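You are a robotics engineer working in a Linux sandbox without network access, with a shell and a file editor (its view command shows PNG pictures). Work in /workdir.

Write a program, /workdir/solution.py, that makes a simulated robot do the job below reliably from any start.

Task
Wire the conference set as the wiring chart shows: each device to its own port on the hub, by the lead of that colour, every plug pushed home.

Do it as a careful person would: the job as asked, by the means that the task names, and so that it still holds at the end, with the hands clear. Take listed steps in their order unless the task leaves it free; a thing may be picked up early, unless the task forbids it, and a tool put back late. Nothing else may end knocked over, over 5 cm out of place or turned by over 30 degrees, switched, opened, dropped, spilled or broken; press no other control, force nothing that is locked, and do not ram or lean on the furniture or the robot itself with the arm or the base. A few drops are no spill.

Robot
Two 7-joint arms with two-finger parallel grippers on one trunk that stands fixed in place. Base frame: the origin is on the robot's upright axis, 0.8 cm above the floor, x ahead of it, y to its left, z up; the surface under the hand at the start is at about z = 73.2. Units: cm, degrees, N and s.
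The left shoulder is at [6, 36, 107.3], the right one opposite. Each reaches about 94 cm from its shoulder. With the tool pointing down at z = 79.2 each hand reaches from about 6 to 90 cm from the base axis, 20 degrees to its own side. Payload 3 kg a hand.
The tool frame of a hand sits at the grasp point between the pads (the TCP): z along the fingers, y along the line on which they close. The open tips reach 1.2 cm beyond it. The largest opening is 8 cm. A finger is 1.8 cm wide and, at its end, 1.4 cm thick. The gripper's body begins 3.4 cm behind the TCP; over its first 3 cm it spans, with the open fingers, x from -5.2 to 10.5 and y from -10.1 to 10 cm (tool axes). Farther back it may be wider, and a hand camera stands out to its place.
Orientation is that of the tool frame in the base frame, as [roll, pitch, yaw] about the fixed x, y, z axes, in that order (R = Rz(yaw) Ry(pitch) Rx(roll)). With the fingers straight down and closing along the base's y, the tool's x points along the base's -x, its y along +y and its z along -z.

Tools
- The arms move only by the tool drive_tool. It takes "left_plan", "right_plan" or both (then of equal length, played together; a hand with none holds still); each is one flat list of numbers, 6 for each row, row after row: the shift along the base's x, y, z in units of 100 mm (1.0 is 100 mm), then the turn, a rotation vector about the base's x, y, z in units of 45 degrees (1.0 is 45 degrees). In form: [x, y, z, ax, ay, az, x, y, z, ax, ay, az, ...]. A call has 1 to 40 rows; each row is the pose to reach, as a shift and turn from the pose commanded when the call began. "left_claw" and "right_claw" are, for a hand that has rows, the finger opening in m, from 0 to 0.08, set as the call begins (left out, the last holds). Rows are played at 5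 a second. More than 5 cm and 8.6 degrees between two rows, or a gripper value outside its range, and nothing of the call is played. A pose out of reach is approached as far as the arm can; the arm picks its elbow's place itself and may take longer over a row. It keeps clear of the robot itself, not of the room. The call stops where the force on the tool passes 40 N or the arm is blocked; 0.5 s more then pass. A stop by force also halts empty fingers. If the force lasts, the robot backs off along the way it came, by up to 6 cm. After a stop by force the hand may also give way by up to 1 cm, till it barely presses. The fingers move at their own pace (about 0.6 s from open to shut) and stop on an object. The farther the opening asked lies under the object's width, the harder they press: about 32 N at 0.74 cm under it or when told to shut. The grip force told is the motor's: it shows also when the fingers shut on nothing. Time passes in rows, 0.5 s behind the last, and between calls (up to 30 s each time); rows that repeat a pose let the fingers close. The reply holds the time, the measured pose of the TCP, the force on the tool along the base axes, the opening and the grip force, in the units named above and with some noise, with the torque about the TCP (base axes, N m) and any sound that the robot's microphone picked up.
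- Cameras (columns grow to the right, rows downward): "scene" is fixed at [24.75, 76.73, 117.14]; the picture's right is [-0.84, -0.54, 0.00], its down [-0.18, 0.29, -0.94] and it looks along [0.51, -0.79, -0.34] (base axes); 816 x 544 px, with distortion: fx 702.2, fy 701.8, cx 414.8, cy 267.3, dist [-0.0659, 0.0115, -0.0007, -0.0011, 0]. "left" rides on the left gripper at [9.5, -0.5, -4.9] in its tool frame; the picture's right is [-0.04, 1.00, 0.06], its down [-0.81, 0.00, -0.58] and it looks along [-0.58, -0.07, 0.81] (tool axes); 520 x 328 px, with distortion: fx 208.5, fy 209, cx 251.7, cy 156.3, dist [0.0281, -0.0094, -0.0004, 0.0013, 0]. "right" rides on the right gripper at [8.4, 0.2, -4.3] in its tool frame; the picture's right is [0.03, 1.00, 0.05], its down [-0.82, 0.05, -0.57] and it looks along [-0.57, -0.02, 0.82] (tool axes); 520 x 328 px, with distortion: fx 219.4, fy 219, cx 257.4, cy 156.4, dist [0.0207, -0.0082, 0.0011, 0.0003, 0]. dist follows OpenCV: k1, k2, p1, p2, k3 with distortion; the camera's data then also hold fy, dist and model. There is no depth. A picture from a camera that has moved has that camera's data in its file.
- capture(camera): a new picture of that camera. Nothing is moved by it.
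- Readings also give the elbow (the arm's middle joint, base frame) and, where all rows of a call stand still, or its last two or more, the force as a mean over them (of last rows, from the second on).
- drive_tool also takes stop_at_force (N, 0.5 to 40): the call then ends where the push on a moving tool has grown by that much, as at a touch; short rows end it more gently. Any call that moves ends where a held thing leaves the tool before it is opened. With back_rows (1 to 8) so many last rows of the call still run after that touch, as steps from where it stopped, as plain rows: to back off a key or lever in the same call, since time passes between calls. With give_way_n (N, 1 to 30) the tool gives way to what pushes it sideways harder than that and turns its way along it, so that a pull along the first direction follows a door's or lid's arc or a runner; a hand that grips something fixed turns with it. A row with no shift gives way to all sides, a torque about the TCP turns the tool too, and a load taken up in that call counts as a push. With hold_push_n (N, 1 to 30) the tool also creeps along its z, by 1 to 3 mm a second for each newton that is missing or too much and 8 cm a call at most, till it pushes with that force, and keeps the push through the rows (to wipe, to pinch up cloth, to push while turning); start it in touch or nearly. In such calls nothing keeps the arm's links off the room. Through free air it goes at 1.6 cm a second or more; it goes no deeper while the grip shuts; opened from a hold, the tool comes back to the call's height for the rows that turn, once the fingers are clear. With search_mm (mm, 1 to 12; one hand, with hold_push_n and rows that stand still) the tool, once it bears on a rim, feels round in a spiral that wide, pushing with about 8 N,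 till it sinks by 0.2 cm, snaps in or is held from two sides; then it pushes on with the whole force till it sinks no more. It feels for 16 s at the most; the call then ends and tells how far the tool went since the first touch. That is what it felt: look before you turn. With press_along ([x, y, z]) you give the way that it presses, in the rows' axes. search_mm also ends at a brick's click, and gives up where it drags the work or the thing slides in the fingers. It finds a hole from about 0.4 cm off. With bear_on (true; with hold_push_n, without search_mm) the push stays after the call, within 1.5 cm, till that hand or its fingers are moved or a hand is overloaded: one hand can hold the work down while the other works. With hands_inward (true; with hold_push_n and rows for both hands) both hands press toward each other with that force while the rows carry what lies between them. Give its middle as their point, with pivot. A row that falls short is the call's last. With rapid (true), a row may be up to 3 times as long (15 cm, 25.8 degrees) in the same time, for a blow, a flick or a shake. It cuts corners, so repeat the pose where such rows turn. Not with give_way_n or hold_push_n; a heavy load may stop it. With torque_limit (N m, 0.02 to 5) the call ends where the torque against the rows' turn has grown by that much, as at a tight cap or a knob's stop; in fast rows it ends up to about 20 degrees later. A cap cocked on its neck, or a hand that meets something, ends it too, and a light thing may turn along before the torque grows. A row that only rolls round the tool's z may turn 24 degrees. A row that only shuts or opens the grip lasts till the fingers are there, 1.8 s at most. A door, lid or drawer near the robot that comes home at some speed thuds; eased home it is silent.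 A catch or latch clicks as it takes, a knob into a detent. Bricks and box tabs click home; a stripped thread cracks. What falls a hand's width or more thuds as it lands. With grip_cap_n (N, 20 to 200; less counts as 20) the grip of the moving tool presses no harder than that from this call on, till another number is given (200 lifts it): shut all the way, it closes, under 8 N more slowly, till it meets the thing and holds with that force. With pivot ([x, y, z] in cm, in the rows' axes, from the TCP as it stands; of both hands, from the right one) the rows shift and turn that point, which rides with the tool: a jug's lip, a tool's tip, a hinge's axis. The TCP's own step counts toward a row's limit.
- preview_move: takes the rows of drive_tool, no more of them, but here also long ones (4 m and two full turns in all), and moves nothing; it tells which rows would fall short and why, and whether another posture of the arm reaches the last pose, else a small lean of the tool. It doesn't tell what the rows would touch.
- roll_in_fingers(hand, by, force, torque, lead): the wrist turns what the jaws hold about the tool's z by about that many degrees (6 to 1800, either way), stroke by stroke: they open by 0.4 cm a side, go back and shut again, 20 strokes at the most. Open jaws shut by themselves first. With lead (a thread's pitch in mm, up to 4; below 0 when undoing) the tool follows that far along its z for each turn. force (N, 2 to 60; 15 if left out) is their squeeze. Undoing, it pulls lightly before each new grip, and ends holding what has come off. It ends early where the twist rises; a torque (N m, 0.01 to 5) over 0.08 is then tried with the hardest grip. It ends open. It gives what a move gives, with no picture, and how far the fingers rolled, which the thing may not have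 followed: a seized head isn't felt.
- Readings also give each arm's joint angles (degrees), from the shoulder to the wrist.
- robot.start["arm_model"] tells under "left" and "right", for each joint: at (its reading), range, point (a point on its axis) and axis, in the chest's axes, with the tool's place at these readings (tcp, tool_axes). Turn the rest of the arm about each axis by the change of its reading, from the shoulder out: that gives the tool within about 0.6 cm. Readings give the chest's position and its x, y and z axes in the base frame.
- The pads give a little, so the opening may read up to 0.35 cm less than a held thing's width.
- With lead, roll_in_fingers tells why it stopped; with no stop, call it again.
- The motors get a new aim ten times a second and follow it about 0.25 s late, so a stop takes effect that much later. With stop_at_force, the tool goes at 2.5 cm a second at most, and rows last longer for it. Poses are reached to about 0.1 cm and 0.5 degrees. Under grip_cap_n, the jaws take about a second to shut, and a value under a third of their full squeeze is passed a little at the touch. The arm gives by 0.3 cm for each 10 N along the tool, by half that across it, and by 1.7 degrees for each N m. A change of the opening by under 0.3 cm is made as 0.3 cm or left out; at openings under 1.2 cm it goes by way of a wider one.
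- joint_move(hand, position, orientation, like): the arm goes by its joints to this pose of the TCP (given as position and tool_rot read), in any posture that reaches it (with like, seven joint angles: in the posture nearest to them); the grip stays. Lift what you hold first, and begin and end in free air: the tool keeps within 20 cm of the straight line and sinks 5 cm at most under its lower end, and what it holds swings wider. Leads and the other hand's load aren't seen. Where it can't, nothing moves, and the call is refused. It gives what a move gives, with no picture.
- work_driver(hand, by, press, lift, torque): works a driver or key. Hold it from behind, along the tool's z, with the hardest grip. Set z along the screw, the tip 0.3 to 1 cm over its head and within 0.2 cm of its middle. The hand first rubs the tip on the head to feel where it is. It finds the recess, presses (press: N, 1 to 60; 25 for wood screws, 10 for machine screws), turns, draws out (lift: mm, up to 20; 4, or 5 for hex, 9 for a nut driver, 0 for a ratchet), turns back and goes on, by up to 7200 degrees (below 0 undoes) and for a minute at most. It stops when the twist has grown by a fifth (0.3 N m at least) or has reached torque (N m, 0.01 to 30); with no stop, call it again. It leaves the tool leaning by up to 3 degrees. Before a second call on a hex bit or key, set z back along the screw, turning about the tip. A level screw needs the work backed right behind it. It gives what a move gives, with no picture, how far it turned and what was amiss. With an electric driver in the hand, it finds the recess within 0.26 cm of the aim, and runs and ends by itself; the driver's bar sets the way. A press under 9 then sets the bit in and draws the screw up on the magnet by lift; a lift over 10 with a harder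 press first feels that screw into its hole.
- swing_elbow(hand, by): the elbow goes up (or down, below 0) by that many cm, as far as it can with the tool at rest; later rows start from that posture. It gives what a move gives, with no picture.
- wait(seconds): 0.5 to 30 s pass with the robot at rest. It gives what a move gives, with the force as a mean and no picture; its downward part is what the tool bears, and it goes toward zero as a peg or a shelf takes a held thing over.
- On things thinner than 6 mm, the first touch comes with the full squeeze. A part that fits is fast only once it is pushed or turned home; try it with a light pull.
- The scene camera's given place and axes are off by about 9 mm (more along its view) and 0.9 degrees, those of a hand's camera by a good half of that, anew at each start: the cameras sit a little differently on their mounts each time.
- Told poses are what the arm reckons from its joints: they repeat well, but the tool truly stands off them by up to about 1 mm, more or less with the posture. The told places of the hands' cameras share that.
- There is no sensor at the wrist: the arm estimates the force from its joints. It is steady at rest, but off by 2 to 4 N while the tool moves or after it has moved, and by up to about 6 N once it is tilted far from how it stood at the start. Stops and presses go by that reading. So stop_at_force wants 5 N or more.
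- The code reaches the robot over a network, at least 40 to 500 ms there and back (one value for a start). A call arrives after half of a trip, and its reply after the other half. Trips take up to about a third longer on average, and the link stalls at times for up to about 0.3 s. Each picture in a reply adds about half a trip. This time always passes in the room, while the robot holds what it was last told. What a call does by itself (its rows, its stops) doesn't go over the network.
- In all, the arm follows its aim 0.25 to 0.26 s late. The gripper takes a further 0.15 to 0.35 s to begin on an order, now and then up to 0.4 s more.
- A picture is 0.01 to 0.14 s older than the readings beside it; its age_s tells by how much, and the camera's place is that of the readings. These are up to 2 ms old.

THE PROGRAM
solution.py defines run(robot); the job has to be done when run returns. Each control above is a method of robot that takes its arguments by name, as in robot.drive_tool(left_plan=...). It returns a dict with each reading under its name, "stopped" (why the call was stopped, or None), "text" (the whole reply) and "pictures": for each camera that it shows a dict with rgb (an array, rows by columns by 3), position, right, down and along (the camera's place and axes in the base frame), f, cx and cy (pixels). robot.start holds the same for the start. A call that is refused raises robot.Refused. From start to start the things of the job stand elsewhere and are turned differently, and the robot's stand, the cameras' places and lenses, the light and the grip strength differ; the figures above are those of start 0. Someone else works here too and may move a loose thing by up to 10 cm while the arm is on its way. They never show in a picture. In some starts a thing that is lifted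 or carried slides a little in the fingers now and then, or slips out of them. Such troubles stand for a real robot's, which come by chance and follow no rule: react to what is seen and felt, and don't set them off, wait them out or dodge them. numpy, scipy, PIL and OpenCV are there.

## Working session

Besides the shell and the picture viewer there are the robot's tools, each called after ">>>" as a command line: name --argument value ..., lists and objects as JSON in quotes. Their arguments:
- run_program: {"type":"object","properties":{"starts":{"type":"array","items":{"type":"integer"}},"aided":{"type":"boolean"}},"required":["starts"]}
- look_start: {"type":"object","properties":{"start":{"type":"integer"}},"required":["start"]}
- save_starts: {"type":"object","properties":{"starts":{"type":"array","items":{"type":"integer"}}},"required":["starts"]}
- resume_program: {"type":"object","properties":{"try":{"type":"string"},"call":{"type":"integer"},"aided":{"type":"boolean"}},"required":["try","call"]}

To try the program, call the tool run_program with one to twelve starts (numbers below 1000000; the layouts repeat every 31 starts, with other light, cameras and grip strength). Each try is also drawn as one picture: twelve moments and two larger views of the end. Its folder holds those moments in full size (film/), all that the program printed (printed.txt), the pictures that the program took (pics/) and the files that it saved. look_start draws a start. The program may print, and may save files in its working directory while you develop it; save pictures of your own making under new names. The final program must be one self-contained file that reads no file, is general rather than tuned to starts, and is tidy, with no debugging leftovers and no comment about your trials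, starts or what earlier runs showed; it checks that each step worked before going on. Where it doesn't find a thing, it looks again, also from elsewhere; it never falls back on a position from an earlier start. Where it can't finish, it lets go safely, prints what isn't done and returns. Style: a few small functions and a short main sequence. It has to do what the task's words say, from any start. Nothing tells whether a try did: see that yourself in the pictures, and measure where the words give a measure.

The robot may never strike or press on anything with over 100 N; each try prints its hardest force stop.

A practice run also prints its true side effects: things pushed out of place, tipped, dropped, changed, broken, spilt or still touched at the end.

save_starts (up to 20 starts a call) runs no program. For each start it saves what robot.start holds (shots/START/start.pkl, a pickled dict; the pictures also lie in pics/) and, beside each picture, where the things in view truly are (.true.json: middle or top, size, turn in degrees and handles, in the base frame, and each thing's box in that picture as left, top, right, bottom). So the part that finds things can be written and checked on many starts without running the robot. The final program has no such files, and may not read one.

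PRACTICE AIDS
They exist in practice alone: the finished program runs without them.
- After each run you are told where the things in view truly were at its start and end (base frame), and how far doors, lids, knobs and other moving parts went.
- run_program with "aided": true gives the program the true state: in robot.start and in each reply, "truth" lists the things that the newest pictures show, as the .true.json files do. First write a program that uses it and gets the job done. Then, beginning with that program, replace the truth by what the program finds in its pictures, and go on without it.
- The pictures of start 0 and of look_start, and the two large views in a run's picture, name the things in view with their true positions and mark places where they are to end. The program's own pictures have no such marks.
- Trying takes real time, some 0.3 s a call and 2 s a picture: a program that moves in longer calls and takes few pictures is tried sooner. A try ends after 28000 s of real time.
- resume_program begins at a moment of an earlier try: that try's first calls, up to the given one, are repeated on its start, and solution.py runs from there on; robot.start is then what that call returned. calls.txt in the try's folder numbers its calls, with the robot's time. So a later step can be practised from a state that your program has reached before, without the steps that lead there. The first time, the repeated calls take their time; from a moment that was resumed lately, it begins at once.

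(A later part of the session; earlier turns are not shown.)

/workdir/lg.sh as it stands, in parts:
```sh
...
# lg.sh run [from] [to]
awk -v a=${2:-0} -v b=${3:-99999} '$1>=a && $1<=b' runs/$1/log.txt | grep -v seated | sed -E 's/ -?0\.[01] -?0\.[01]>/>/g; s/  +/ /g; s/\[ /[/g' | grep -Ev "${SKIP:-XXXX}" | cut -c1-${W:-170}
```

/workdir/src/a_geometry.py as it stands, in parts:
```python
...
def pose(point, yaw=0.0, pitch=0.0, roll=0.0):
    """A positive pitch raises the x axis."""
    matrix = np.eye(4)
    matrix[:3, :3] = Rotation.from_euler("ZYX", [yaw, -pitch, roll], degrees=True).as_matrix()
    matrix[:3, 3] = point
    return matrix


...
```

>>> run_program --starts '[39,41,43,48,52,61]' --aided true

```text
start 39: the program ran to its end; ended at 1754 s after 908 calls; force stops 1, the hardest at 40 N; side effects: none; picture: runs/018_start39/film.png
truly, at the start (base frame, cm): yellow lead middle [79.0, -7.7, 73.8]; yellow plug middle [73.3, 9.1, 74.2], turned 12.0 degrees; yellow plug middle [80.7, -25.4, 74.2], turned -168.0 degrees; black lead middle [71.2, 49.9, 73.8]; black plug middle [76.8, 66.6, 74.1], turned -9.0 degrees; black plug middle [71.1, 32.1, 74.1], turned 171.0 degrees; red lead middle [71.4, 41.8, 73.9]; red plug middle [64.5, 58.6, 74.1], turned 11.0 degrees; red plug middle [70.8, 24.3, 74.1], turned -169.0 degrees; blue lead middle [70.1, -5.9, 73.8]; blue plug middle [65.2, 11.0, 74.1], turned 9.0 degrees; blue plug middle [70.9, -23.4, 74.1], turned -171.0 degrees; network box middle [84.5, 40.4, 76.6], turned -73.0 degrees
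truly, at the end (base frame, cm): yellow lead middle [71.0, 29.1, 75.2]; yellow plug middle [81.3, 21.1, 76.9], turned -82.0 degrees; yellow plug middle [78.3, 39.5, 76.9], turned -80.0 degrees; black lead middle [70.4, 38.6, 75.3]; black plug middle [76.0, 53.0, 76.9], turned -82.0 degrees; black plug middle [80.2, 26.4, 76.9], turned -83.0 degrees; red lead middle [66.1, 5.3, 73.1]; red plug middle [58.6, 1.0, 60.1], turned 177.0 degrees; red plug middle [82.9, 10.3, 76.9], turned -80.0 degrees; blue lead middle [74.2, 5.6, 75.1]; blue plug middle [82.0, 15.7, 76.9], turned -81.0 degrees; blue plug middle [84.7, -1.4, 76.9], turned -80.0 degrees; power unit middle [82.9, 54.1, 76.6], turned -81.0 degrees; network box middle [85.1, 40.7, 76.6], turned -81.0 degrees
setback: the right hand fell short
setback: no loose red plug is in sight
setback: no loose red plug is in sight
setback: no loose red plug is in sight
setback: no loose red plug is in sight
setback: no loose red plug is in sight
setback: no loose red plug is in sight
setback: no loose red plug is in sight
setback: no loose red plug is in sight
setback: no loose red plug is in sight
not done: the red lead is not plugged into the camera box

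start 41: the program ran to its end; ended at 1377 s after 654 calls; force stops 0; side effects: none; picture: runs/018_start41/film.png
truly, at the start (base frame, cm): yellow lead middle [76.1, -10.0, 74.3]; yellow plug middle [74.1, 7.6, 74.6], turned 1.0 degrees; yellow plug middle [74.9, -27.7, 74.6], turned -179.0 degrees; black lead middle [60.8, 37.6, 74.2]; black plug middle [56.2, 54.6, 74.6], turned 8.0 degrees; black plug middle [61.3, 20.0, 74.6], turned -172.0 degrees; red lead middle [68.1, 41.2, 74.2]; red plug middle [66.3, 58.7, 74.5], turned 1.0 degrees; red plug middle [66.8, 23.8, 74.5], turned -179.0 degrees; blue lead middle [67.7, -4.6, 74.2]; blue plug middle [62.6, 12.2, 74.5], turned 10.0 degrees; blue plug middle [68.8, -22.2, 74.5], turned -170.0 degrees; network box middle [77.0, 38.2, 77.1], turned -83.0 degrees; power unit middle [76.0, 51.7, 77.1], turned -94.0 degrees
truly, at the end (base frame, cm): yellow lead middle [64.4, 27.8, 75.5]; yellow plug middle [72.8, 37.6, 77.3], turned -83.0 degrees; yellow plug middle [74.7, 20.2, 77.4], turned -84.0 degrees; black lead middle [65.1, 37.6, 75.7]; black plug middle [70.9, 51.2, 77.4], turned -85.0 degrees; black plug middle [73.9, 25.6, 77.3], turned -85.0 degrees; red lead middle [69.6, -3.9, 75.9]; red plug middle [75.8, 9.4, 77.4], turned -83.0 degrees; red plug middle [78.7, -15.6, 77.4], turned -85.0 degrees; blue lead middle [67.1, 5.0, 75.6]; blue plug middle [75.2, 14.8, 77.3], turned -84.0 degrees; blue plug middle [77.2, -2.8, 77.4], turned -85.0 degrees; power unit middle [78.0, 52.0, 77.1], turned -83.0 degrees; network box middle [79.6, 38.4, 77.1], turned -83.0 degrees; conference hub middle [81.9, 18.3, 77.3], turned -83.0 degrees
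setback: the right hand fell short

start 43: the program ran to its end; ended at 1590 s after 915 calls; force stops 0; side effects: none; picture: runs/018_start43/film.png
truly, at the start (base frame, cm): yellow lead middle [73.7, -14.5, 73.6]; yellow plug middle [69.7, 2.9, 73.9], turned 22.0 degrees; yellow plug middle [82.7, -29.9, 73.9], turned -158.0 degrees; black lead middle [61.5, 35.1, 73.6]; black plug middle [57.7, 52.3, 73.9], turned 6.0 degrees; black plug middle [61.1, 17.5, 73.9], turned -174.0 degrees; red lead middle [68.7, 34.4, 73.5]; red plug middle [66.3, 51.8, 73.8], turned 3.0 degrees; red plug middle [68.4, 16.9, 73.8], turned -177.0 degrees; blue lead middle [65.2, -10.7, 73.5]; blue plug middle [59.4, 5.9, 73.8], turned 12.0 degrees; blue plug middle [66.9, -28.2, 73.8], turned -168.0 degrees; network box middle [77.1, 36.2, 76.4], turned -80.0 degrees; power unit middle [74.8, 48.3, 76.4], turned -81.0 degrees
truly, at the end (base frame, cm): yellow lead middle [63.1, 25.0, 75.1]; yellow plug middle [72.2, 36.0, 76.7], turned -85.0 degrees; yellow plug middle [73.7, 18.5, 76.7], turned -87.0 degrees; black lead middle [63.7, 34.8, 75.1]; black plug middle [70.5, 47.2, 76.7], turned -87.0 degrees; black plug middle [73.0, 23.8, 76.6], turned -86.0 degrees; red lead middle [68.3, -6.4, 75.3]; red plug middle [74.2, 7.6, 76.6], turned -84.0 degrees; red plug middle [76.4, -19.2, 76.7], turned -85.0 degrees; blue lead middle [65.5, 3.3, 74.7]; blue plug middle [73.9, 13.1, 76.6], turned -86.0 degrees; blue plug middle [75.3, -5.0, 76.6], turned -85.0 degrees; power unit middle [77.6, 47.8, 76.4], turned -84.0 degrees; network box middle [79.2, 36.5, 76.4], turned -86.0 degrees; camera stand middle [83.4, -18.6, 80.5], turned -86.0 degrees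; conference hub middle [80.7, 16.3, 76.6], turned -86.0 degrees
setback: no loose black plug is in sight
setback: no loose black plug is in sight
setback: no loose black plug is in sight
setback: no loose black plug is in sight
setback: no loose black plug is in sight
not done: the black lead is not plugged into the power box

start 48: the program ran to its end; ended at 851 s after 495 calls; force stops 0; side effects: none; picture: runs/018_start48/film.png
truly, at the start (base frame, cm): yellow lead middle [63.9, 5.8, 73.8]; yellow plug middle [55.4, 21.4, 74.1], turned 22.0 degrees; yellow plug middle [68.5, -11.4, 74.1], turned -158.0 degrees; black lead middle [61.1, 51.0, 73.9]; black plug middle [66.8, 67.9, 74.1], turned -7.0 degrees; black plug middle [62.4, 33.2, 74.1], turned 173.0 degrees; red lead middle [59.5, 39.1, 73.7]; red plug middle [50.9, 54.4, 74.0], turned 23.0 degrees; red plug middle [64.4, 22.2, 74.0], turned -157.0 degrees; blue lead middle [64.4, -4.5, 73.9]; blue plug middle [61.2, 12.7, 74.2], turned 5.0 degrees; blue plug middle [62.9, -22.1, 74.0], turned -177.0 degrees; speakerphone middle [80.2, 1.5, 76.5], turned -88.0 degrees; camera stand middle [80.9, -13.0, 80.7], turned -85.0 degrees; conference hub middle [79.6, 21.8, 76.8], turned -85.0 degrees; network box middle [76.4, 40.9, 76.6], turned -86.0 degrees
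truly, at the end (base frame, cm): yellow lead middle [62.6, 12.9, 74.1]; yellow plug middle [53.4, 27.8, 74.1], turned 25.0 degrees; yellow plug middle [69.2, -3.5, 74.1], turned -146.0 degrees; black lead middle [64.8, 43.5, 76.1]; black plug middle [69.5, 58.9, 76.8], turned 94.0 degrees; black plug middle [72.0, 29.2, 76.8], turned 95.0 degrees; red lead middle [60.6, -7.8, 74.1]; red plug middle [64.0, -25.9, 74.4], turned 28.0 degrees; blue lead middle [63.6, -4.7, 73.7]; blue plug middle [62.9, -22.0, 74.0], turned -178.0 degrees; power unit middle [76.6, 59.4, 76.6], turned -85.0 degrees; network box middle [78.1, 41.0, 76.6], turned -85.0 degrees; conference hub middle [79.7, 21.8, 76.8], turned -85.0 degrees; speakerphone middle [81.4, 1.6, 76.5], turned -85.0 degrees
setback: a move was refused: row 1 steps farther than a row can; nothing moved
setback: a move was refused: row 1 steps farther than a row can; nothing moved
setback: a move was refused: row 1 steps farther than a row can; nothing moved
setback: the right hand fell short
setback: the right hand fell short
setback: the right hand fell short
setback: the right hand fell short
setback: the right hand fell short
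setback: the right hand fell short
setback: the right hand fell short
setback: the right hand fell short
setback: the right hand fell short
given up: the right hand fell short
not done: the yellow lead is not plugged into the hub box
not done: the blue lead is not plugged into the hub box
not done: the red lead is not plugged into the hub box
not done: the yellow lead is not plugged into the network box
not done: the blue lead is not plugged into the speaker box
not done: the red lead is not plugged into the camera box

start 52: the program ran to its end; ended at 1592 s after 755 calls; force stops 0; side effects: none; picture: runs/018_start52/film.png
truly, at the start (base frame, cm): yellow lead middle [73.4, 7.6, 74.3]; yellow plug middle [68.2, 24.6, 74.6], turned 10.0 degrees; yellow plug middle [74.4, -10.1, 74.6], turned -170.0 degrees; black lead middle [56.6, 44.3, 74.2]; black plug middle [46.3, 58.6, 74.6], turned 29.0 degrees; black plug middle [63.2, 28.0, 74.6], turned -151.0 degrees; red lead middle [64.3, 50.1, 74.2]; red plug middle [58.4, 66.7, 74.5], turned 13.0 degrees; red plug middle [66.1, 32.7, 74.5], turned -167.0 degrees; blue lead middle [69.4, 2.8, 74.2]; blue plug middle [64.9, 19.8, 74.5], turned 8.0 degrees; blue plug middle [69.8, -14.8, 74.5], turned -172.0 degrees; camera stand middle [85.9, -1.6, 81.2], turned -82.0 degrees; speakerphone middle [82.5, 11.4, 77.0], turned -75.0 degrees; network box middle [73.1, 50.8, 77.1], turned -71.0 degrees; conference hub middle [76.5, 31.2, 77.3], turned -77.0 degrees
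truly, at the end (base frame, cm): yellow lead middle [61.6, 39.1, 75.6]; yellow plug middle [68.9, 49.7, 77.4], turned -76.0 degrees; yellow plug middle [72.7, 33.0, 77.4], turned -77.0 degrees; black lead middle [61.1, 48.9, 75.7]; black plug middle [65.7, 62.8, 77.3], turned -79.0 degrees; black plug middle [71.2, 38.3, 77.3], turned -78.0 degrees; red lead middle [70.5, 8.3, 76.2]; red plug middle [74.9, 22.4, 77.4], turned 103.0 degrees; red plug middle [80.6, -2.9, 77.3], turned 102.0 degrees; blue lead middle [66.7, 16.9, 75.6]; blue plug middle [73.7, 27.7, 77.4], turned -77.0 degrees; blue plug middle [77.7, 10.2, 77.4], turned -78.0 degrees; network box middle [75.6, 51.2, 77.1], turned -77.0 degrees; power unit middle [72.7, 64.4, 77.1], turned -77.0 degrees; conference hub middle [80.0, 31.9, 77.3], turned -77.0 degrees; wiring chart middle [100.6, 32.5, 87.3], turned -79.0 degrees
setback: a move was refused: row 1 steps farther than a row can; nothing moved

start 61: the program ran to its end; ended at 1205 s after 692 calls; force stops 1, the hardest at 40 N; side effects: none; picture: runs/018_start61/film.png
truly, at the start (base frame, cm): yellow lead middle [74.7, -0.5, 74.1]; yellow plug middle [71.5, 16.7, 74.5], turned 9.0 degrees; yellow plug middle [77.1, -18.2, 74.5], turned -171.0 degrees; black lead middle [53.0, 51.4, 74.1]; black plug middle [49.2, 68.6, 74.5], turned 6.0 degrees; black plug middle [52.7, 33.9, 74.5], turned -174.0 degrees; red lead middle [64.9, 42.7, 74.1]; red plug middle [60.1, 59.6, 74.4], turned 14.0 degrees; red plug middle [68.5, 25.8, 74.4], turned -166.0 degrees; blue lead middle [65.4, 2.3, 74.1]; blue plug middle [62.4, 19.6, 74.4], turned 3.0 degrees; blue plug middle [64.3, -15.2, 74.4], turned -177.0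 degrees; speakerphone middle [81.8, 9.6, 76.9], turned -78.0 degrees; camera stand middle [84.6, -8.5, 81.1], turned -67.0 degrees; network box middle [71.2, 47.2, 77.0], turned -80.0 degrees; power unit middle [70.4, 61.3, 77.0], turned -78.0 degrees
truly, at the end (base frame, cm): yellow lead middle [60.1, 36.3, 75.5]; yellow plug middle [70.2, 30.8, 77.3], turned -78.0 degrees; yellow plug middle [66.8, 46.2, 77.2], turned -77.0 degrees; black lead middle [58.6, 46.4, 75.6]; black plug middle [63.6, 59.9, 77.3], turned -80.0 degrees; black plug middle [68.8, 36.0, 77.2], turned -78.0 degrees; red lead middle [69.8, 4.1, 76.2]; red plug middle [78.9, -9.6, 77.2], turned -77.0 degrees; red plug middle [72.4, 20.2, 77.3], turned -77.0 degrees; blue lead middle [64.1, 14.7, 75.4]; blue plug middle [71.0, 25.5, 77.2], turned -78.0 degrees; network box middle [73.5, 47.6, 77.0], turned -78.0 degrees; power unit middle [70.5, 61.3, 77.0], turned -78.0 degrees; conference hub middle [77.5, 29.7, 77.2], turned -78.0 degrees; wiring chart middle [97.1, 46.5, 87.1], turned -88.0 degrees
```

```bash
cd /workdir && cat > sm.sh <<'E'
#!/bin/bash
# short log: sm.sh run [from to]
awk -v a=${2:-0} -v b=${3:-99999} '$1>=a && $1<=b' runs/$1/log.txt | grep -Ev " (seated|map|box|push|${SKIP:-XXX}) " | python3 -c "
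import sys,re
for l in sys.stdin:
    l=l.strip(); w=l.split(); t=w[2] if len(w)>2 else ''
    if t=='hover':
        m=re.findall(r'<(.*?)>',l); e=re.split(r'[ |]',m[1]) if len(m)>1 else ['']*6; p=re.split(r'[ |]',m[0])
        print('   %s hov p%s m%s E(%s %s %s p%s)'%(w[1],p[4],l.split('>')[1].split()[0],e[0],e[1],e[2],e[4]),end=''); continue
    if t=='grip': print(' gap',w[3],end=''); continue
    if t=='port': print(' port',w[3],end=''); continue
    if t in('press','home','search','shove','stuck'): print(' '+re.sub(r' +',' ',' '.join(w[2:4] if t=='press' else w[2:])).replace('False','F').replace('True','T'),end=''); continue
    l=re.sub(r'\(the readings.*one|; the commanded pose.*one|\(1 is at the shoulder\)','',l)
    if t in('hoist','fetch'): l=re.sub(r'<(\S+) (\S+) \S+\|(\S+) .*?>',lambda m:'[%.0f %.0f] %.0f'%tuple(map(float,m.groups())),l)
    print('\n'+re.sub(r'\[ +','[',re.sub(r' +',' ',l))[:${W:-175}],end='')
print()"
E
chmod +x sm.sh; ./sm.sh 018_start48 0 800 | head -30;  ./sm.sh 018_start39 | head -60
```

```text
267 #38 loose bla [21 47] 79 bla [14 13] -100 yel [16 -32] -72 yel [6 1] 109 blu [10 -42] -89 blu [11 -8] 89 red [15 2] -68 red [4 35] 107
267 #38 hoist red [4 35] 106 to [7 -46] -90 left 1.45   #39 hov p-4.9 m0.92 E(-0.04 -0.04 0.21 p-4.9) gap 1.63
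293 #39 WOUND left True [164. 14. -161. 144. -59. -32. 48.] <56.12 17.00 118.66|-31.3 67.7 1.0>
293 #39 EVENT ['(row 21: joint 1, 6 at its end ; short by 0.3 cm and 5.0 degrees)'] None <6.61 -2.89 45.08|-35.8 67.7 1.0>
293 #39 SETBACK a move was refused: row 1 steps farther than a row can; nothing moved
301 #39 WOUND left False [28. 30. -42. 138. 14. 22. 88.] <50.97 54.24 80.06|112.3 14.2 0.0>
329 #43 loose bla [18 37] 86 bla [2 3] -126 yel [17 -32] -71 yel [6 1] 109 blu [10 -42] -90 blu [11 -8] 89 red [4 34] 65 red [6 5] -33
329 #43 hoist red [6 5] -32 to [5 -16] 100 right 1.95   #44 hov p-25.5 m0.91 E(0.03 -0.03 0.70 p-25.5) gap 1.60
392 #48 loose bla [10 -15] 53 yel [16 -32] -70 yel [6 1] 108 blu [11 -8] 88 blu [10 -42] -89 red [5 -15] 101 red [12 -49] -72
412 #53 loose bla [10 -15] 53 yel [16 -32] -70 yel [6 1] 108 blu [11 -8] 88 blu [10 -42] -94 red [12 -49] -72 red [5 -15] 101
412 #53 hoist black [10 -15] 52 to [9 8] -90 left 1.95   #54 hov p1.1 m0.94 E(0.06 -0.12 0.10 p1.1) gap 1.06
435 #54 WOUND left True [117. 51. -103. 138. -20. 35. 89.] <57.93 28.53 110.94|56.6 64.4 0.4>
439 #54 EVENT ['(row 12: joint 3, 6 at its end ; short by 1.4 cm and 7.0 degrees)'] None <9.19 25.62 43.64|2.3 70.1 0.0>
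439 #54 SETBACK a move was refused: row 1 steps farther than a row can; nothing moved
448 #54 WOUND left False [76. 50. -46. 107. 30. 41. 78.] <60.20 4.82 80.46|60.4 15.0 0.2>
476 #58 loose bla [4 11] 97 bla [10 -18] -23 yel [7 1] 110 yel [17 -32] -72 blu [12 -7] 89 red [11 -46] -68 red [8 -9] 76
496 #63 loose bla [4 11] 97 bla [10 -18] -23 yel [7 1] 110 yel [17 -32] -72 blu [12 -7] 89 blu [10 -42] -98 red [8 -9] 76 red [11 -46] -67
496 #63 hoist black [4 11] 98 to [9 8] -90 left 1.45   #64 hov p0.1 m0.91 E(0.02 0.05 0.08 p0.1) gap 1.06
520 #64 WOUND left True [129. 17. -164. 154. -37. -33. 30.] <54.10 55.70 117.29|17.0 69.7 0.2>
520 #64 EVENT ['(row 11: joint 3, 6 at its end ; short by 0.5 cm and 5.0 degrees)'] None <7.63 35.85 43.71|12.5 69.7 0.2>
520 #64 SETBACK a move was refused: row 1 steps farther than a row can; nothing moved
525 #64 WOUND left False [92. 42. -80. 145. 22. 31. 74.] <52.97 37.44 90.03|79.5 29.7 0.1>
557 #68 loose bla [6 9] 39 bla [5 32] 102 yel [7 1] 110 yel [17 -32] -71 blu [12 -7] 89 red [8 -9] 81 red [11 -46] -69
577 #73 loose bla [6 9] 39 bla [5 32] 102 yel [7 1] 110 yel [17 -32] -71 blu [12 -7] 89 blu [11 -42] -94 red [8 -9] 81 red [11 -46] -67
577 #73 hoist black [6 9] 39 to [9 8] -90 left 1.45   #74 hov p4.9 m0.94 E(-0.02 0.00 0.11 p9.8) gap 1.10
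598 #74 WOUND left True [106. 50. -109. 157. 32. -10. 22.] <54.52 46.98 115.08|43.7 69.7 -0.2>
604 #74 WOUND left False [-12. 40. -60. 72. 80. 144. -130.] <54.76 65.11 119.98|-84.9 70.1 -0.5>
639 #78 loose bla [10 44] 97 bla [9 8] -81 yel [6 1] 110 yel [17 -32] -71 blu [11 -7] 90 blu [11 -42] 105 red [11 -46] -69 red [8 -9] 80   #79 hov p0.7 m0.91 E(-0.08 -0.06 0.09 p0.7) gap 1.10 port hub press 0.46 home [-0.13 0.02 0.07] 12.82 T
695 #84 loose bla [11 41] 82 yel [6 1] 109 yel [17 -32] -71 blu [12 -7] 89 red [11 -46] -69 red [8 -9] 81

169 #26 EVENT [] stopped in row 2 (left hand): the force on the tool passed its limit at 40 N <23.70 20.43 4.53|0.8 26.5 0.5>
336 #38 loose bla [15 15] -107 bla [27 48] 71 yel [15 -43] -84 yel [14 -9] 93 blu [6 -5] 89 blu [6 -40] -89 red [13 42] 88 red [14 7] -88
336 #38 hoist red [14 7] -88 to [5 -30] -100 left 1.45   #39 hov p-5.3 m0.89 E(-0.01 0.03 0.08 p-5.3) gap 1.63
398 #43 loose bla [15 15] -109 bla [27 48] 71 yel [15 -43] -85 yel [14 -9] 92 blu [6 -5] 89 blu [6 -40] -89 red [14 4] 68 red [5 -30] -101
398 #43 fetch black [16 15] -109 to [12 19] -109 left 1.30 [-4. 1.] gap 0.31
445 #47 loose bla [13 19] -101 bla [27 48] 66 yel [15 -43] -86 yel [14 -9] 94 blu [6 -5] 90 blu [6 -40] -89 red [14 4] 68 red [5 -30] -101
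445 #47 hoist black [13 19] -101 to [9 8] -90 left 1.45   #48 hov p1.2 m0.92 E(0.17 0.00 0.04 p1.2) gap 1.09
511 #52 loose bla [9 8] -91 bla [9 44] 99 yel [15 -43] -85 yel [14 -9] 94 blu [6 -5] 90 blu [6 -40] -88 red [14 4] 67 red [5 -30] -101   #53 hov p0.2 m0.94 E(0.14 -0.05 0.03 p0.2) gap 1.09 port hub press -0.03 home [ 0.03 0.01 -0.01] 11.99 T
577 #58 loose bla [9 36] 101 yel [15 -43] -85 yel [14 -9] 94 blu [6 -5] 90 blu [6 -40] -89 red [14 4] 66 red [5 -30] -101   #59 hov p1.4 m0.94 E(0.02 0.04 0.06 p1.4) gap 1.09 port power press 0.56 home [-0.14 -0.1 0.03] 18.51 T
642 #64 loose yel [15 -43] -85 yel [14 -9] 93 blu [6 -5] 90 blu [6 -40] -89 red [14 4] 68 red [5 -30] -101
642 #64 hoist yellow [15 -43] -85 to [5 6] 100 right 1.45   #65 hov p-4.8 m0.89 E(-0.05 -0.06 0.07 p-4.8) gap 1.43
711 #69 loose yel [11 -31] -85 yel [5 5] 104 blu [6 -5] 90 blu [6 -40] -89 red [14 4] 73 red [5 -30] -101
711 #69 fetch yellow [11 -31] -85 to [4 -16] -85 right 1.95 [-0. -0.]   #70 hov p-3.7 m0.95 E(0.38 0.05 -0.24 p-1.7) gap 1.43
759 #74 loose yel [5 -16] -71 yel [6 14] 46 blu [6 -5] 89 blu [6 -40] -89 red [14 4] 72 red [5 -30] -101   #75 hov p-6.5 m0.95 E(-0.16 0.04 0.18 p-6.5) gap 1.43 port hub press 0.65 home [-0.17 -0.05 -0. ] 17.61 T
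826 #80 loose yel [3 18] 81 blu [6 -5] 90 blu [6 -40] -88 red [14 4] 72 red [5 -30] -101   #81 hov p-11.0 m0.97 E(-0.19 -0.04 0.20 p-11.0) gap 1.43 port network press 0.64 home [ 0.11 0.19 -0.03] 21.24 T
897 #86 loose blu [6 -5] 89 blu [6 -40] -88 red [5 -30] -101 red [14 4] 70
897 #86 hoist red [5 -30] -101 to [5 4] -100 left 1.45   #87 hov p-7.9 m0.84 E(-0.02 -0.03 0.05 p-4.9) gap 1.63
968 #91 loose blu [6 -5] 89 blu [6 -40] -89 red [13 36] 67 red [5 4] -108
968 #91 fetch blue [6 -5] 89 to [8 -7] 9 right 1.45 [-0. 0.]   #92 hov p-0.8 m0.91 E(0.14 -0.02 -0.03 p-0.8) gap 1.63
1014 #96 loose blu [8 -6] 41 blu [6 -40] -69 red [13 36] 67 red [5 4] -108   #97 hov p-4.2 m0.94 E(-0.03 0.02 0.06 p-4.2) gap 1.63 port hub press 0.40 home [-0. -0.03 -0.05] 17.88 T
1076 #102 loose blu [7 -34] -87 red [13 36] 67 red [5 4] -108   #103 hov p-1.9 m0.91 E(0.02 -0.01 0.02 p-1.9) gap 1.63 port speaker press 0.43 home [-0.09 0.03 -0.01] 9.14 T
1137 #108 loose red [13 36] 67 red [5 4] -108
1137 #108 hoist red [5 4] -108 to [7 -30] -90 left 1.45   #109 hov p-5.9 m0.90 E(-0.08 -0.04 0.10 p-5.9) gap 1.63
1199 #113 loose red [7 -30] -88 red [9 6] 74
1199 #113 hoist red [7 -30] -88 to [7 -4] 90 right 1.45   #114 hov p-6.0 m0.90 E(-0.02 -0.09 0.11 p-6.0) gap 1.63
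1227 #114 EVENT ['(row 15: joint 5, 6 at its end ; short by 0.3 cm and 4.0 degrees)'] None <6.89 -39.56 45.00|41.7 69.9 -0.3>
1227 #114 SETBACK the right hand fell short
1265 #118 loose red [7 -30] -85 red [3 -37] -81   #119 hov p-5.3 m0.89 E(-0.03 -0.08 0.08 p-5.3) gap 1.63 port hub press 0.56 home [-0.12 -0.07 -0.01] 15.32 T
1326 #124 loose red [4 -33] -118
1326 #124 fetch red [4 -33] -118 to [4 -33] -38 right 1.30 [-4. 1.] gap 0.31
1373 #128 loose
1394 #133 loose
1394 #133 SETBACK no loose red plug is in sight
1412 #137 loose
1434 #142 loose
1434 #142 SETBACK no loose red plug is in sight
1453 #146 loose
1474 #151 loose
1474 #151 SETBACK no loose red plug is in sight
1492 #155 loose
1513 #160 loose
1513 #160 SETBACK no loose red plug is in sight
1531 #164 loose
1552 #169 loose
1552 #169 SETBACK no loose red plug is in sight
1569 #173 loose
1592 #178 loose
1592 #178 SETBACK no loose red plug is in sight
1610 #182 loose
1632 #187 loose
1632 #187 SETBACK no loose red plug is in sight
1649 #191 loose
1670 #196 loose
1670 #196 SETBACK no loose red plug is in sight
1688 #200 loose
1710 #205 loose
1710 #205 SETBACK no loose red plug is in sight
1728 #209 loose
1749 #214 loose
```

```bash
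cd /workdir && SKIP=loose ./sm.sh 018_start48 700 | head -9; ./sm.sh 018_start43 0 900| head -22; for s in 41 52 61; do SKIP="loose|WOUND" ./sm.sh 018_start$s | sed -E 's/ +#[0-9]+ hov/\n    hov/g' | cut -c1-200; done
```

```text
   #90 hov p1.8 m0.97 E(-0.05 0.06 0.12 p3.8) gap 1.06 port power press 0.53 home [ 0. -0.02 0. ] 20.57 T
797 #100 hoist yellow [6 1] 109 to [5 8] 110 right 1.45   #101 hov p-4.4 m0.95 E(0.08 -0.00 0.20 p-4.4) gap 1.44
842 #101 EVENT ['(row 4: the arm would meet the other arm; short by 0.6 cm and 0.0 degrees)'] None <5.03 7.79 17.44|110.1 14.0 0.1>
844 #101 SETBACK the right hand fell short
845 #101 SETBACK the right hand fell short
845 #101 SETBACK the right hand fell short
846 #101 SETBACK the right hand fell short
847 #101 SETBACK the right hand fell short
848 #101 SETBACK the right hand fell short

307 #38 loose bla [10 38] 89 bla [11 3] -88 yel [29 -46] -68 yel [18 -13] 107 blu [13 -43] -79 blu [8 -9] 98 red [19 37] 90 red [18 2] -88
307 #38 fetch red [18 2] -88 to [6 8] -88 left 1.30 [-5. -2.] gap 0.29
347 #42 loose bla [10 38] 93 bla [7 4] -81 yel [29 -46] -69 yel [18 -13] 106 blu [13 -43] -79 blu [8 -9] 98 red [19 37] 91 red [8 7] -82
347 #42 hoist red [8 7] -82 to [7 -36] -100 left 1.95   #43 hov p-11.2 m0.91 E(0.04 -0.13 0.12 p-4.2) gap 1.62
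409 #47 loose bla [10 38] 93 bla [7 4] -83 yel [18 -13] 107 yel [29 -46] -69 blu [13 -43] -79 blu [8 -9] 97 red [14 -3] 75 red [7 -36] -97   #48 hov p0.7 m0.91 E(0.14 -0.03 0.02 p0.7) gap 1.04 port hub press 0.02 home [-0.01 -0.06 0.03] 6.16 T
468 #53 loose bla [10 39] 79 yel [29 -46] -69 yel [18 -13] 107 blu [13 -43] -79 blu [8 -9] 97 red [7 -36] -96 red [14 -3] 74   #54 hov p1.4 m0.96 E(-0.03 -0.10 0.04 p1.4) gap 1.04 port power press 0.84 search [-0.7 -1. 0.21] F home [-0.7 -1. 0.21] 9.40 F stuck T press 1.15 home [-1.1 -1.15 0.19] 8.55 T
560 #59 loose yel [29 -46] -68 yel [18 -13] 105 blu [13 -43] -79 blu [8 -9] 97 red [7 -36] -96 red [14 -3] 74
560 #59 fetch yellow [18 -13] 105 to [4 -25] 105 right 1.30 [7. 11.] gap 0.25
599 #63 loose yel [26 -44] -29 yel [13 -24] 71 blu [8 -9] 97 blu [13 -44] -75 red [14 -3] 75 red [7 -37] -85
599 #63 hoist yellow [13 -24] 71 to [7 10] 90 right 1.95   #64 hov p-7.4 m0.93 E(-0.10 0.04 0.13 p-6.4) gap 1.40
659 #68 loose yel [7 10] 92 yel [6 -26] -106 blu [13 -43] -76 blu [8 -9] 94 red [14 -3] 84 red [7 -37] -83
659 #68 hoist yellow [7 10] 92 to [7 38] 90 left 1.45   #69 hov p-5.2 m0.93 E(-0.10 -0.08 0.15 p-5.2) gap 1.40
716 #73 loose yel [7 38] 92 yel [7 1] -104 blu [13 -43] -76 blu [8 -9] 96 red [14 -3] 86 red [7 -37] -83   #74 hov p-7.3 m0.95 E(0.00 0.06 0.22 p-7.3) gap 1.40 port hub press 0.29 home [-0.06 -0.02 -0. ] 14.89 T
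780 #79 loose yel [7 30] 96 blu [13 -43] -76 blu [8 -9] 95 red [14 -3] 84 red [7 -37] -83   #80 hov p-6.0 m0.95 E(-0.09 -0.06 0.17 p-6.0) gap 1.40 port network press 0.44 home [-0.13 -0.04 -0.02] 8.88 T
841 #85 loose blu [13 -43] -76 blu [8 -9] 96 red [7 -37] -83 red [14 -3] 84
841 #85 hoist red [7 -37] -82 to [5 16] -100 left 1.45   #86 hov p-4.0 m0.90 E(0.09 -0.09 0.11 p-4.0) gap 1.58

329 #38 fetch red [16 7] -93 to [6 13] -93 left 1.30 [-5. -1.] gap 0.30
375 #42 hoist red [6 13] -92 to [5 -32] -110 left 1.45
    hov p-7.0 m0.89 E(-0.05 -0.07 0.09 p-5.0) gap 1.61
    hov p-0.2 m0.93 E(0.07 0.04 -0.03 p-0.2) gap 1.06 port hub press 0.39 home [-0.02 0.04 0.03] 15.11 T
    hov p1.1 m0.93 E(0.21 0.02 0.00 p1.1) gap 1.08 port power press 0.01 home [-0.01 0.06 -0.07] 11.05 T
592 #59 hoist yellow [18 -45] -91 to [7 12] 90 right 1.45
    hov p-4.0 m0.94 E(0.01 0.01 0.15 p-4.0) gap 1.43
633 #60 EVENT ['(row 7: joint 1 at its end ; short by 0.7 cm and 1.0 degrees)'] None <7.10 3.48 24.44|89.5 48.7 0.1>
633 #60 SETBACK the right hand fell short
655 #60 UNWIND right [-11. 10. -1. 116. -0. 54. -13.] None
673 #64 hoist yellow [2 -25] -154 to [7 38] 90 left 1.45
    hov p-8.6 m0.98 E(-0.10 0.01 0.25 p-8.6) gap 1.43
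    hov p-7.3 m0.90 E(-0.14 0.03 0.23 p-7.3) gap 1.44 port hub press 0.18 home [-0.18 -0. 0.04] 12.43 T
    hov p-8.1 m0.98 E(0.06 0.04 0.20 p-8.1) gap 1.43 port network press 0.62 home [ 0.31 0.05 -0. ] 18.64 T
907 #81 hoist red [5 -32] -96 to [5 4] -100 left 1.45
    hov p-6.7 m0.93 E(-0.10 0.03 0.18 p-6.7) gap 1.61
984 #86 fetch blue [10 -4] 91 to [9 -7] 11 right 1.45 [-0. 0.]
    hov p-0.8 m0.94 E(0.12 0.04 0.02 p-0.8) gap 1.61
    hov p-3.1 m0.95 E(0.20 0.05 0.09 p-3.1) gap 1.61 port hub press 0.06 home [-0.06 0.03 -0.02] 8.65 T
    hov p-0.9 m0.91 E(0.20 0.03 0.04 p-0.9) gap 1.61 port speaker press 0.28 home [0.13 0.05 0.05] 18.66 T
1169 #103 hoist red [5 4] -99 to [7 -38] -90 left 1.45
    hov p-9.2 m0.91 E(-0.04 0.02 0.13 p-6.2) gap 1.61
    hov p-6.7 m0.93 E(0.09 0.03 0.08 p-5.7) gap 1.61 port hub press 0.41 home [-0.12 -0.01 0.05] 10.15 T
    hov p-2.2 m0.92 E(0.17 0.00 0.06 p-2.2) gap 1.61 port camera press 0.15 home [ 0.18 0.04 -0.07] 13.48 T
1373 #120 loose

382 #38 fetch red [17 39] 89 to [12 36] 64 left 1.30 [-4. 0.] gap 0.31
430 #42 hoist red [11 37] 88 to [7 -34] -90 left 1.45
    hov p-5.7 m0.92 E(0.04 0.01 0.17 p-5.7) gap 1.62
462 #43 EVENT ['(row 14: joint 3, 6 at its end ; short by 0.7 cm and 7.0 degrees)'] None <7.88 10.03 44.37|-17.0 69.6 0.7>
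462 #43 SETBACK a move was refused: row 1 steps farther than a row can; nothing moved
505 #47 hoist red [5 10] -65 to [7 -34] -90 left 1.45
    hov p-6.2 m0.92 E(0.05 -0.07 0.24 p-6.2) gap 1.62
576 #52 hoist black [13 -0] -71 to [9 8] -90 left 1.45
    hov p1.0 m0.94 E(0.01 -0.01 0.05 p1.0) gap 1.09
    hov p0.8 m0.92 E(0.13 0.06 0.04 p0.8) gap 1.09 port hub press -0.05 home [ 0.06 -0.01 -0.05] 7.27 T
    hov p0.7 m0.94 E(0.05 0.02 0.03 p0.7) gap 1.09 port power press 0.19 home [-0.17 -0.07 -0. ] 10.08 T
790 #69 fetch yellow [16 -40] -91 to [4 -37] -91 right 1.30 [-5. -3.] gap 0.31
835 #73 hoist yellow [5 -37] -98 to [9 6] -90 left 1.95
    hov p-9.3 m0.92 E(-0.02 0.09 0.07 p-4.3) gap 1.43
    hov p-8.1 m0.93 E(-0.16 0.03 0.25 p-8.1) gap 1.43 port hub press 0.65 home [-0.05 -0.07 0.02] 20.78 T
    hov p-4.3 m0.96 E(0.02 -0.03 0.13 p-4.3) gap 1.43 port network press 0.20 home [-0.18 -0.1 0.03] 11.63 T
1056 #90 hoist red [7 -34] -95 to [5 4] -100 left 1.45
    hov p-3.2 m0.92 E(-0.17 -0.07 0.12 p-3.2) gap 1.62
    hov p2.5 m0.74 E(0.16 0.04 0.12 p2.5) gap 1.62 port hub press 0.38 home [ 0.12 -0.01 -0.03] 16.13 T
    hov p-2.3 m0.90 E(0.06 0.07 0.10 p-2.3) gap 1.62 port speaker press 0.22 home [ 0.19 -0.04 -0.03] 11.65 T
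1280 #107 hoist red [5 4] -100 to [7 -38] -90 left 1.45
    hov p-7.0 m0.89 E(-0.01 -0.02 0.21 p-7.0) gap 1.62
1350 #112 fetch red [6 -3] 97 to [8 -5] 17 right 1.45 [-0. -0.]
    hov p-3.6 m0.91 E(-0.10 0.04 0.14 p-3.6) gap 1.62
    hov p-3.0 m0.94 E(-0.13 0.02 0.11 p-3.0) gap 1.62 port hub press 0.48 home [ 0.08 -0. -0.03] 14.42 T
1468 #123 fetch red [5 -33] -104 to [6 -35] -54 left 1.45 [-0. 0.]
    hov p-4.3 m0.93 E(-0.15 -0.04 0.15 p-4.3) gap 1.62
    hov p-3.5 m0.92 E(-0.04 0.03 0.15 p-3.5) gap 1.62 port camera press 0.30 home [ 0.1 0.03 -0.03] 11.38 T
1588 #134 loose

223 #32 EVENT [] stopped in row 2 (right hand): the force on the tool passed its limit at 40 N <23.30 -38.64 4.89|1.1 26.7 0.4>
244 #38 fetch red [20 33] 90 to [4 24] 65 left 1.30 [-6. 2.] gap 0.31
284 #42 hoist red [5 24] 56 to [5 -32] -100 left 1.45
    hov p-5.9 m0.94 E(-0.09 0.11 0.08 p-5.9) gap 1.62
342 #43 UNWIND left [-11. 10. -2. 116. 0. 53. -13.] None
    hov p-0.1 m0.93 E(0.16 -0.07 -0.10 p-0.1) gap 1.06 port hub press -0.13 home [ 0.14 0.01 -0.05] 8.40 T
    hov p0.2 m0.93 E(0.11 0.04 -0.09 p0.2) gap 1.06 port power press 0.60 home [-0.13 -0.12 0.04] 18.55 T
473 #59 fetch yellow [20 -46] -87 to [12 -45] -62 right 1.30 [-4. 0.] gap 0.28
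515 #63 hoist yellow [12 -45] -74 to [5 6] 100 right 1.45
    hov p-5.9 m0.97 E(-0.19 -0.03 0.12 p-5.9) gap 1.43
580 #68 hoist yellow [11 -28] -83 to [7 8] -90 left 1.95
    hov p-10.4 m0.96 E(0.04 -0.05 -0.01 p-2.4) gap 1.40
    hov p-7.3 m0.95 E(-0.05 -0.16 0.14 p-7.3) gap 1.43 port hub press 0.52 home [-0.19 0.01 -0. ] 11.92 T
    hov p-4.9 m0.96 E(-0.02 0.06 0.06 p-4.9) gap 1.43 port network press 0.55 home [-0.17 -0.07 -0.01] 12.41 T
764 #85 hoist red [5 -32] -103 to [5 4] -100 left 1.45
    hov p-5.8 m0.91 E(0.01 -0.10 0.09 p-5.8) gap 1.62
    hov p-5.3 m0.94 E(0.08 0.09 0.08 p-5.3) gap 1.62 port hub press 0.50 home [-0.19 -0.06 0.05] 12.09 T
    hov p-0.9 m0.90 E(0.04 -0.07 -0.03 p-0.9) gap 1.62 port speaker press 0.29 home [ 0.16 -0.04 -0.08] 15.82 T
950 #102 hoist red [5 4] -102 to [7 -38] -90 left 1.45
    hov p-7.0 m0.89 E(-0.05 -0.11 0.12 p-7.0) gap 1.62
1008 #107 fetch red [6 -3] 90 to [9 -3] 40 right 1.45 [-0. 0.]
    hov p-2.9 m0.93 E(0.25 0.04 0.00 p-2.9) gap 1.62
    hov p-6.2 m0.93 E(-0.07 0.06 0.10 p-6.2) gap 1.62 port hub press 0.20 home [-0.02 -0.08 -0.04] 18.04 T
1104 #118 fetch red [6 -35] -109 to [8 -35] -29 left 1.45 [-0. 0.]
    hov p-6.0 m0.93 E(-0.05 -0.06 0.10 p-6.0) gap 1.62
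    hov p-5.0 m0.94 E(-0.06 0.00 -0.04 p-4.0) gap 1.62 port camera press 0.40 home [ 0.07 0.22 -0.05] 13.55 T
1202 #129 loose
```

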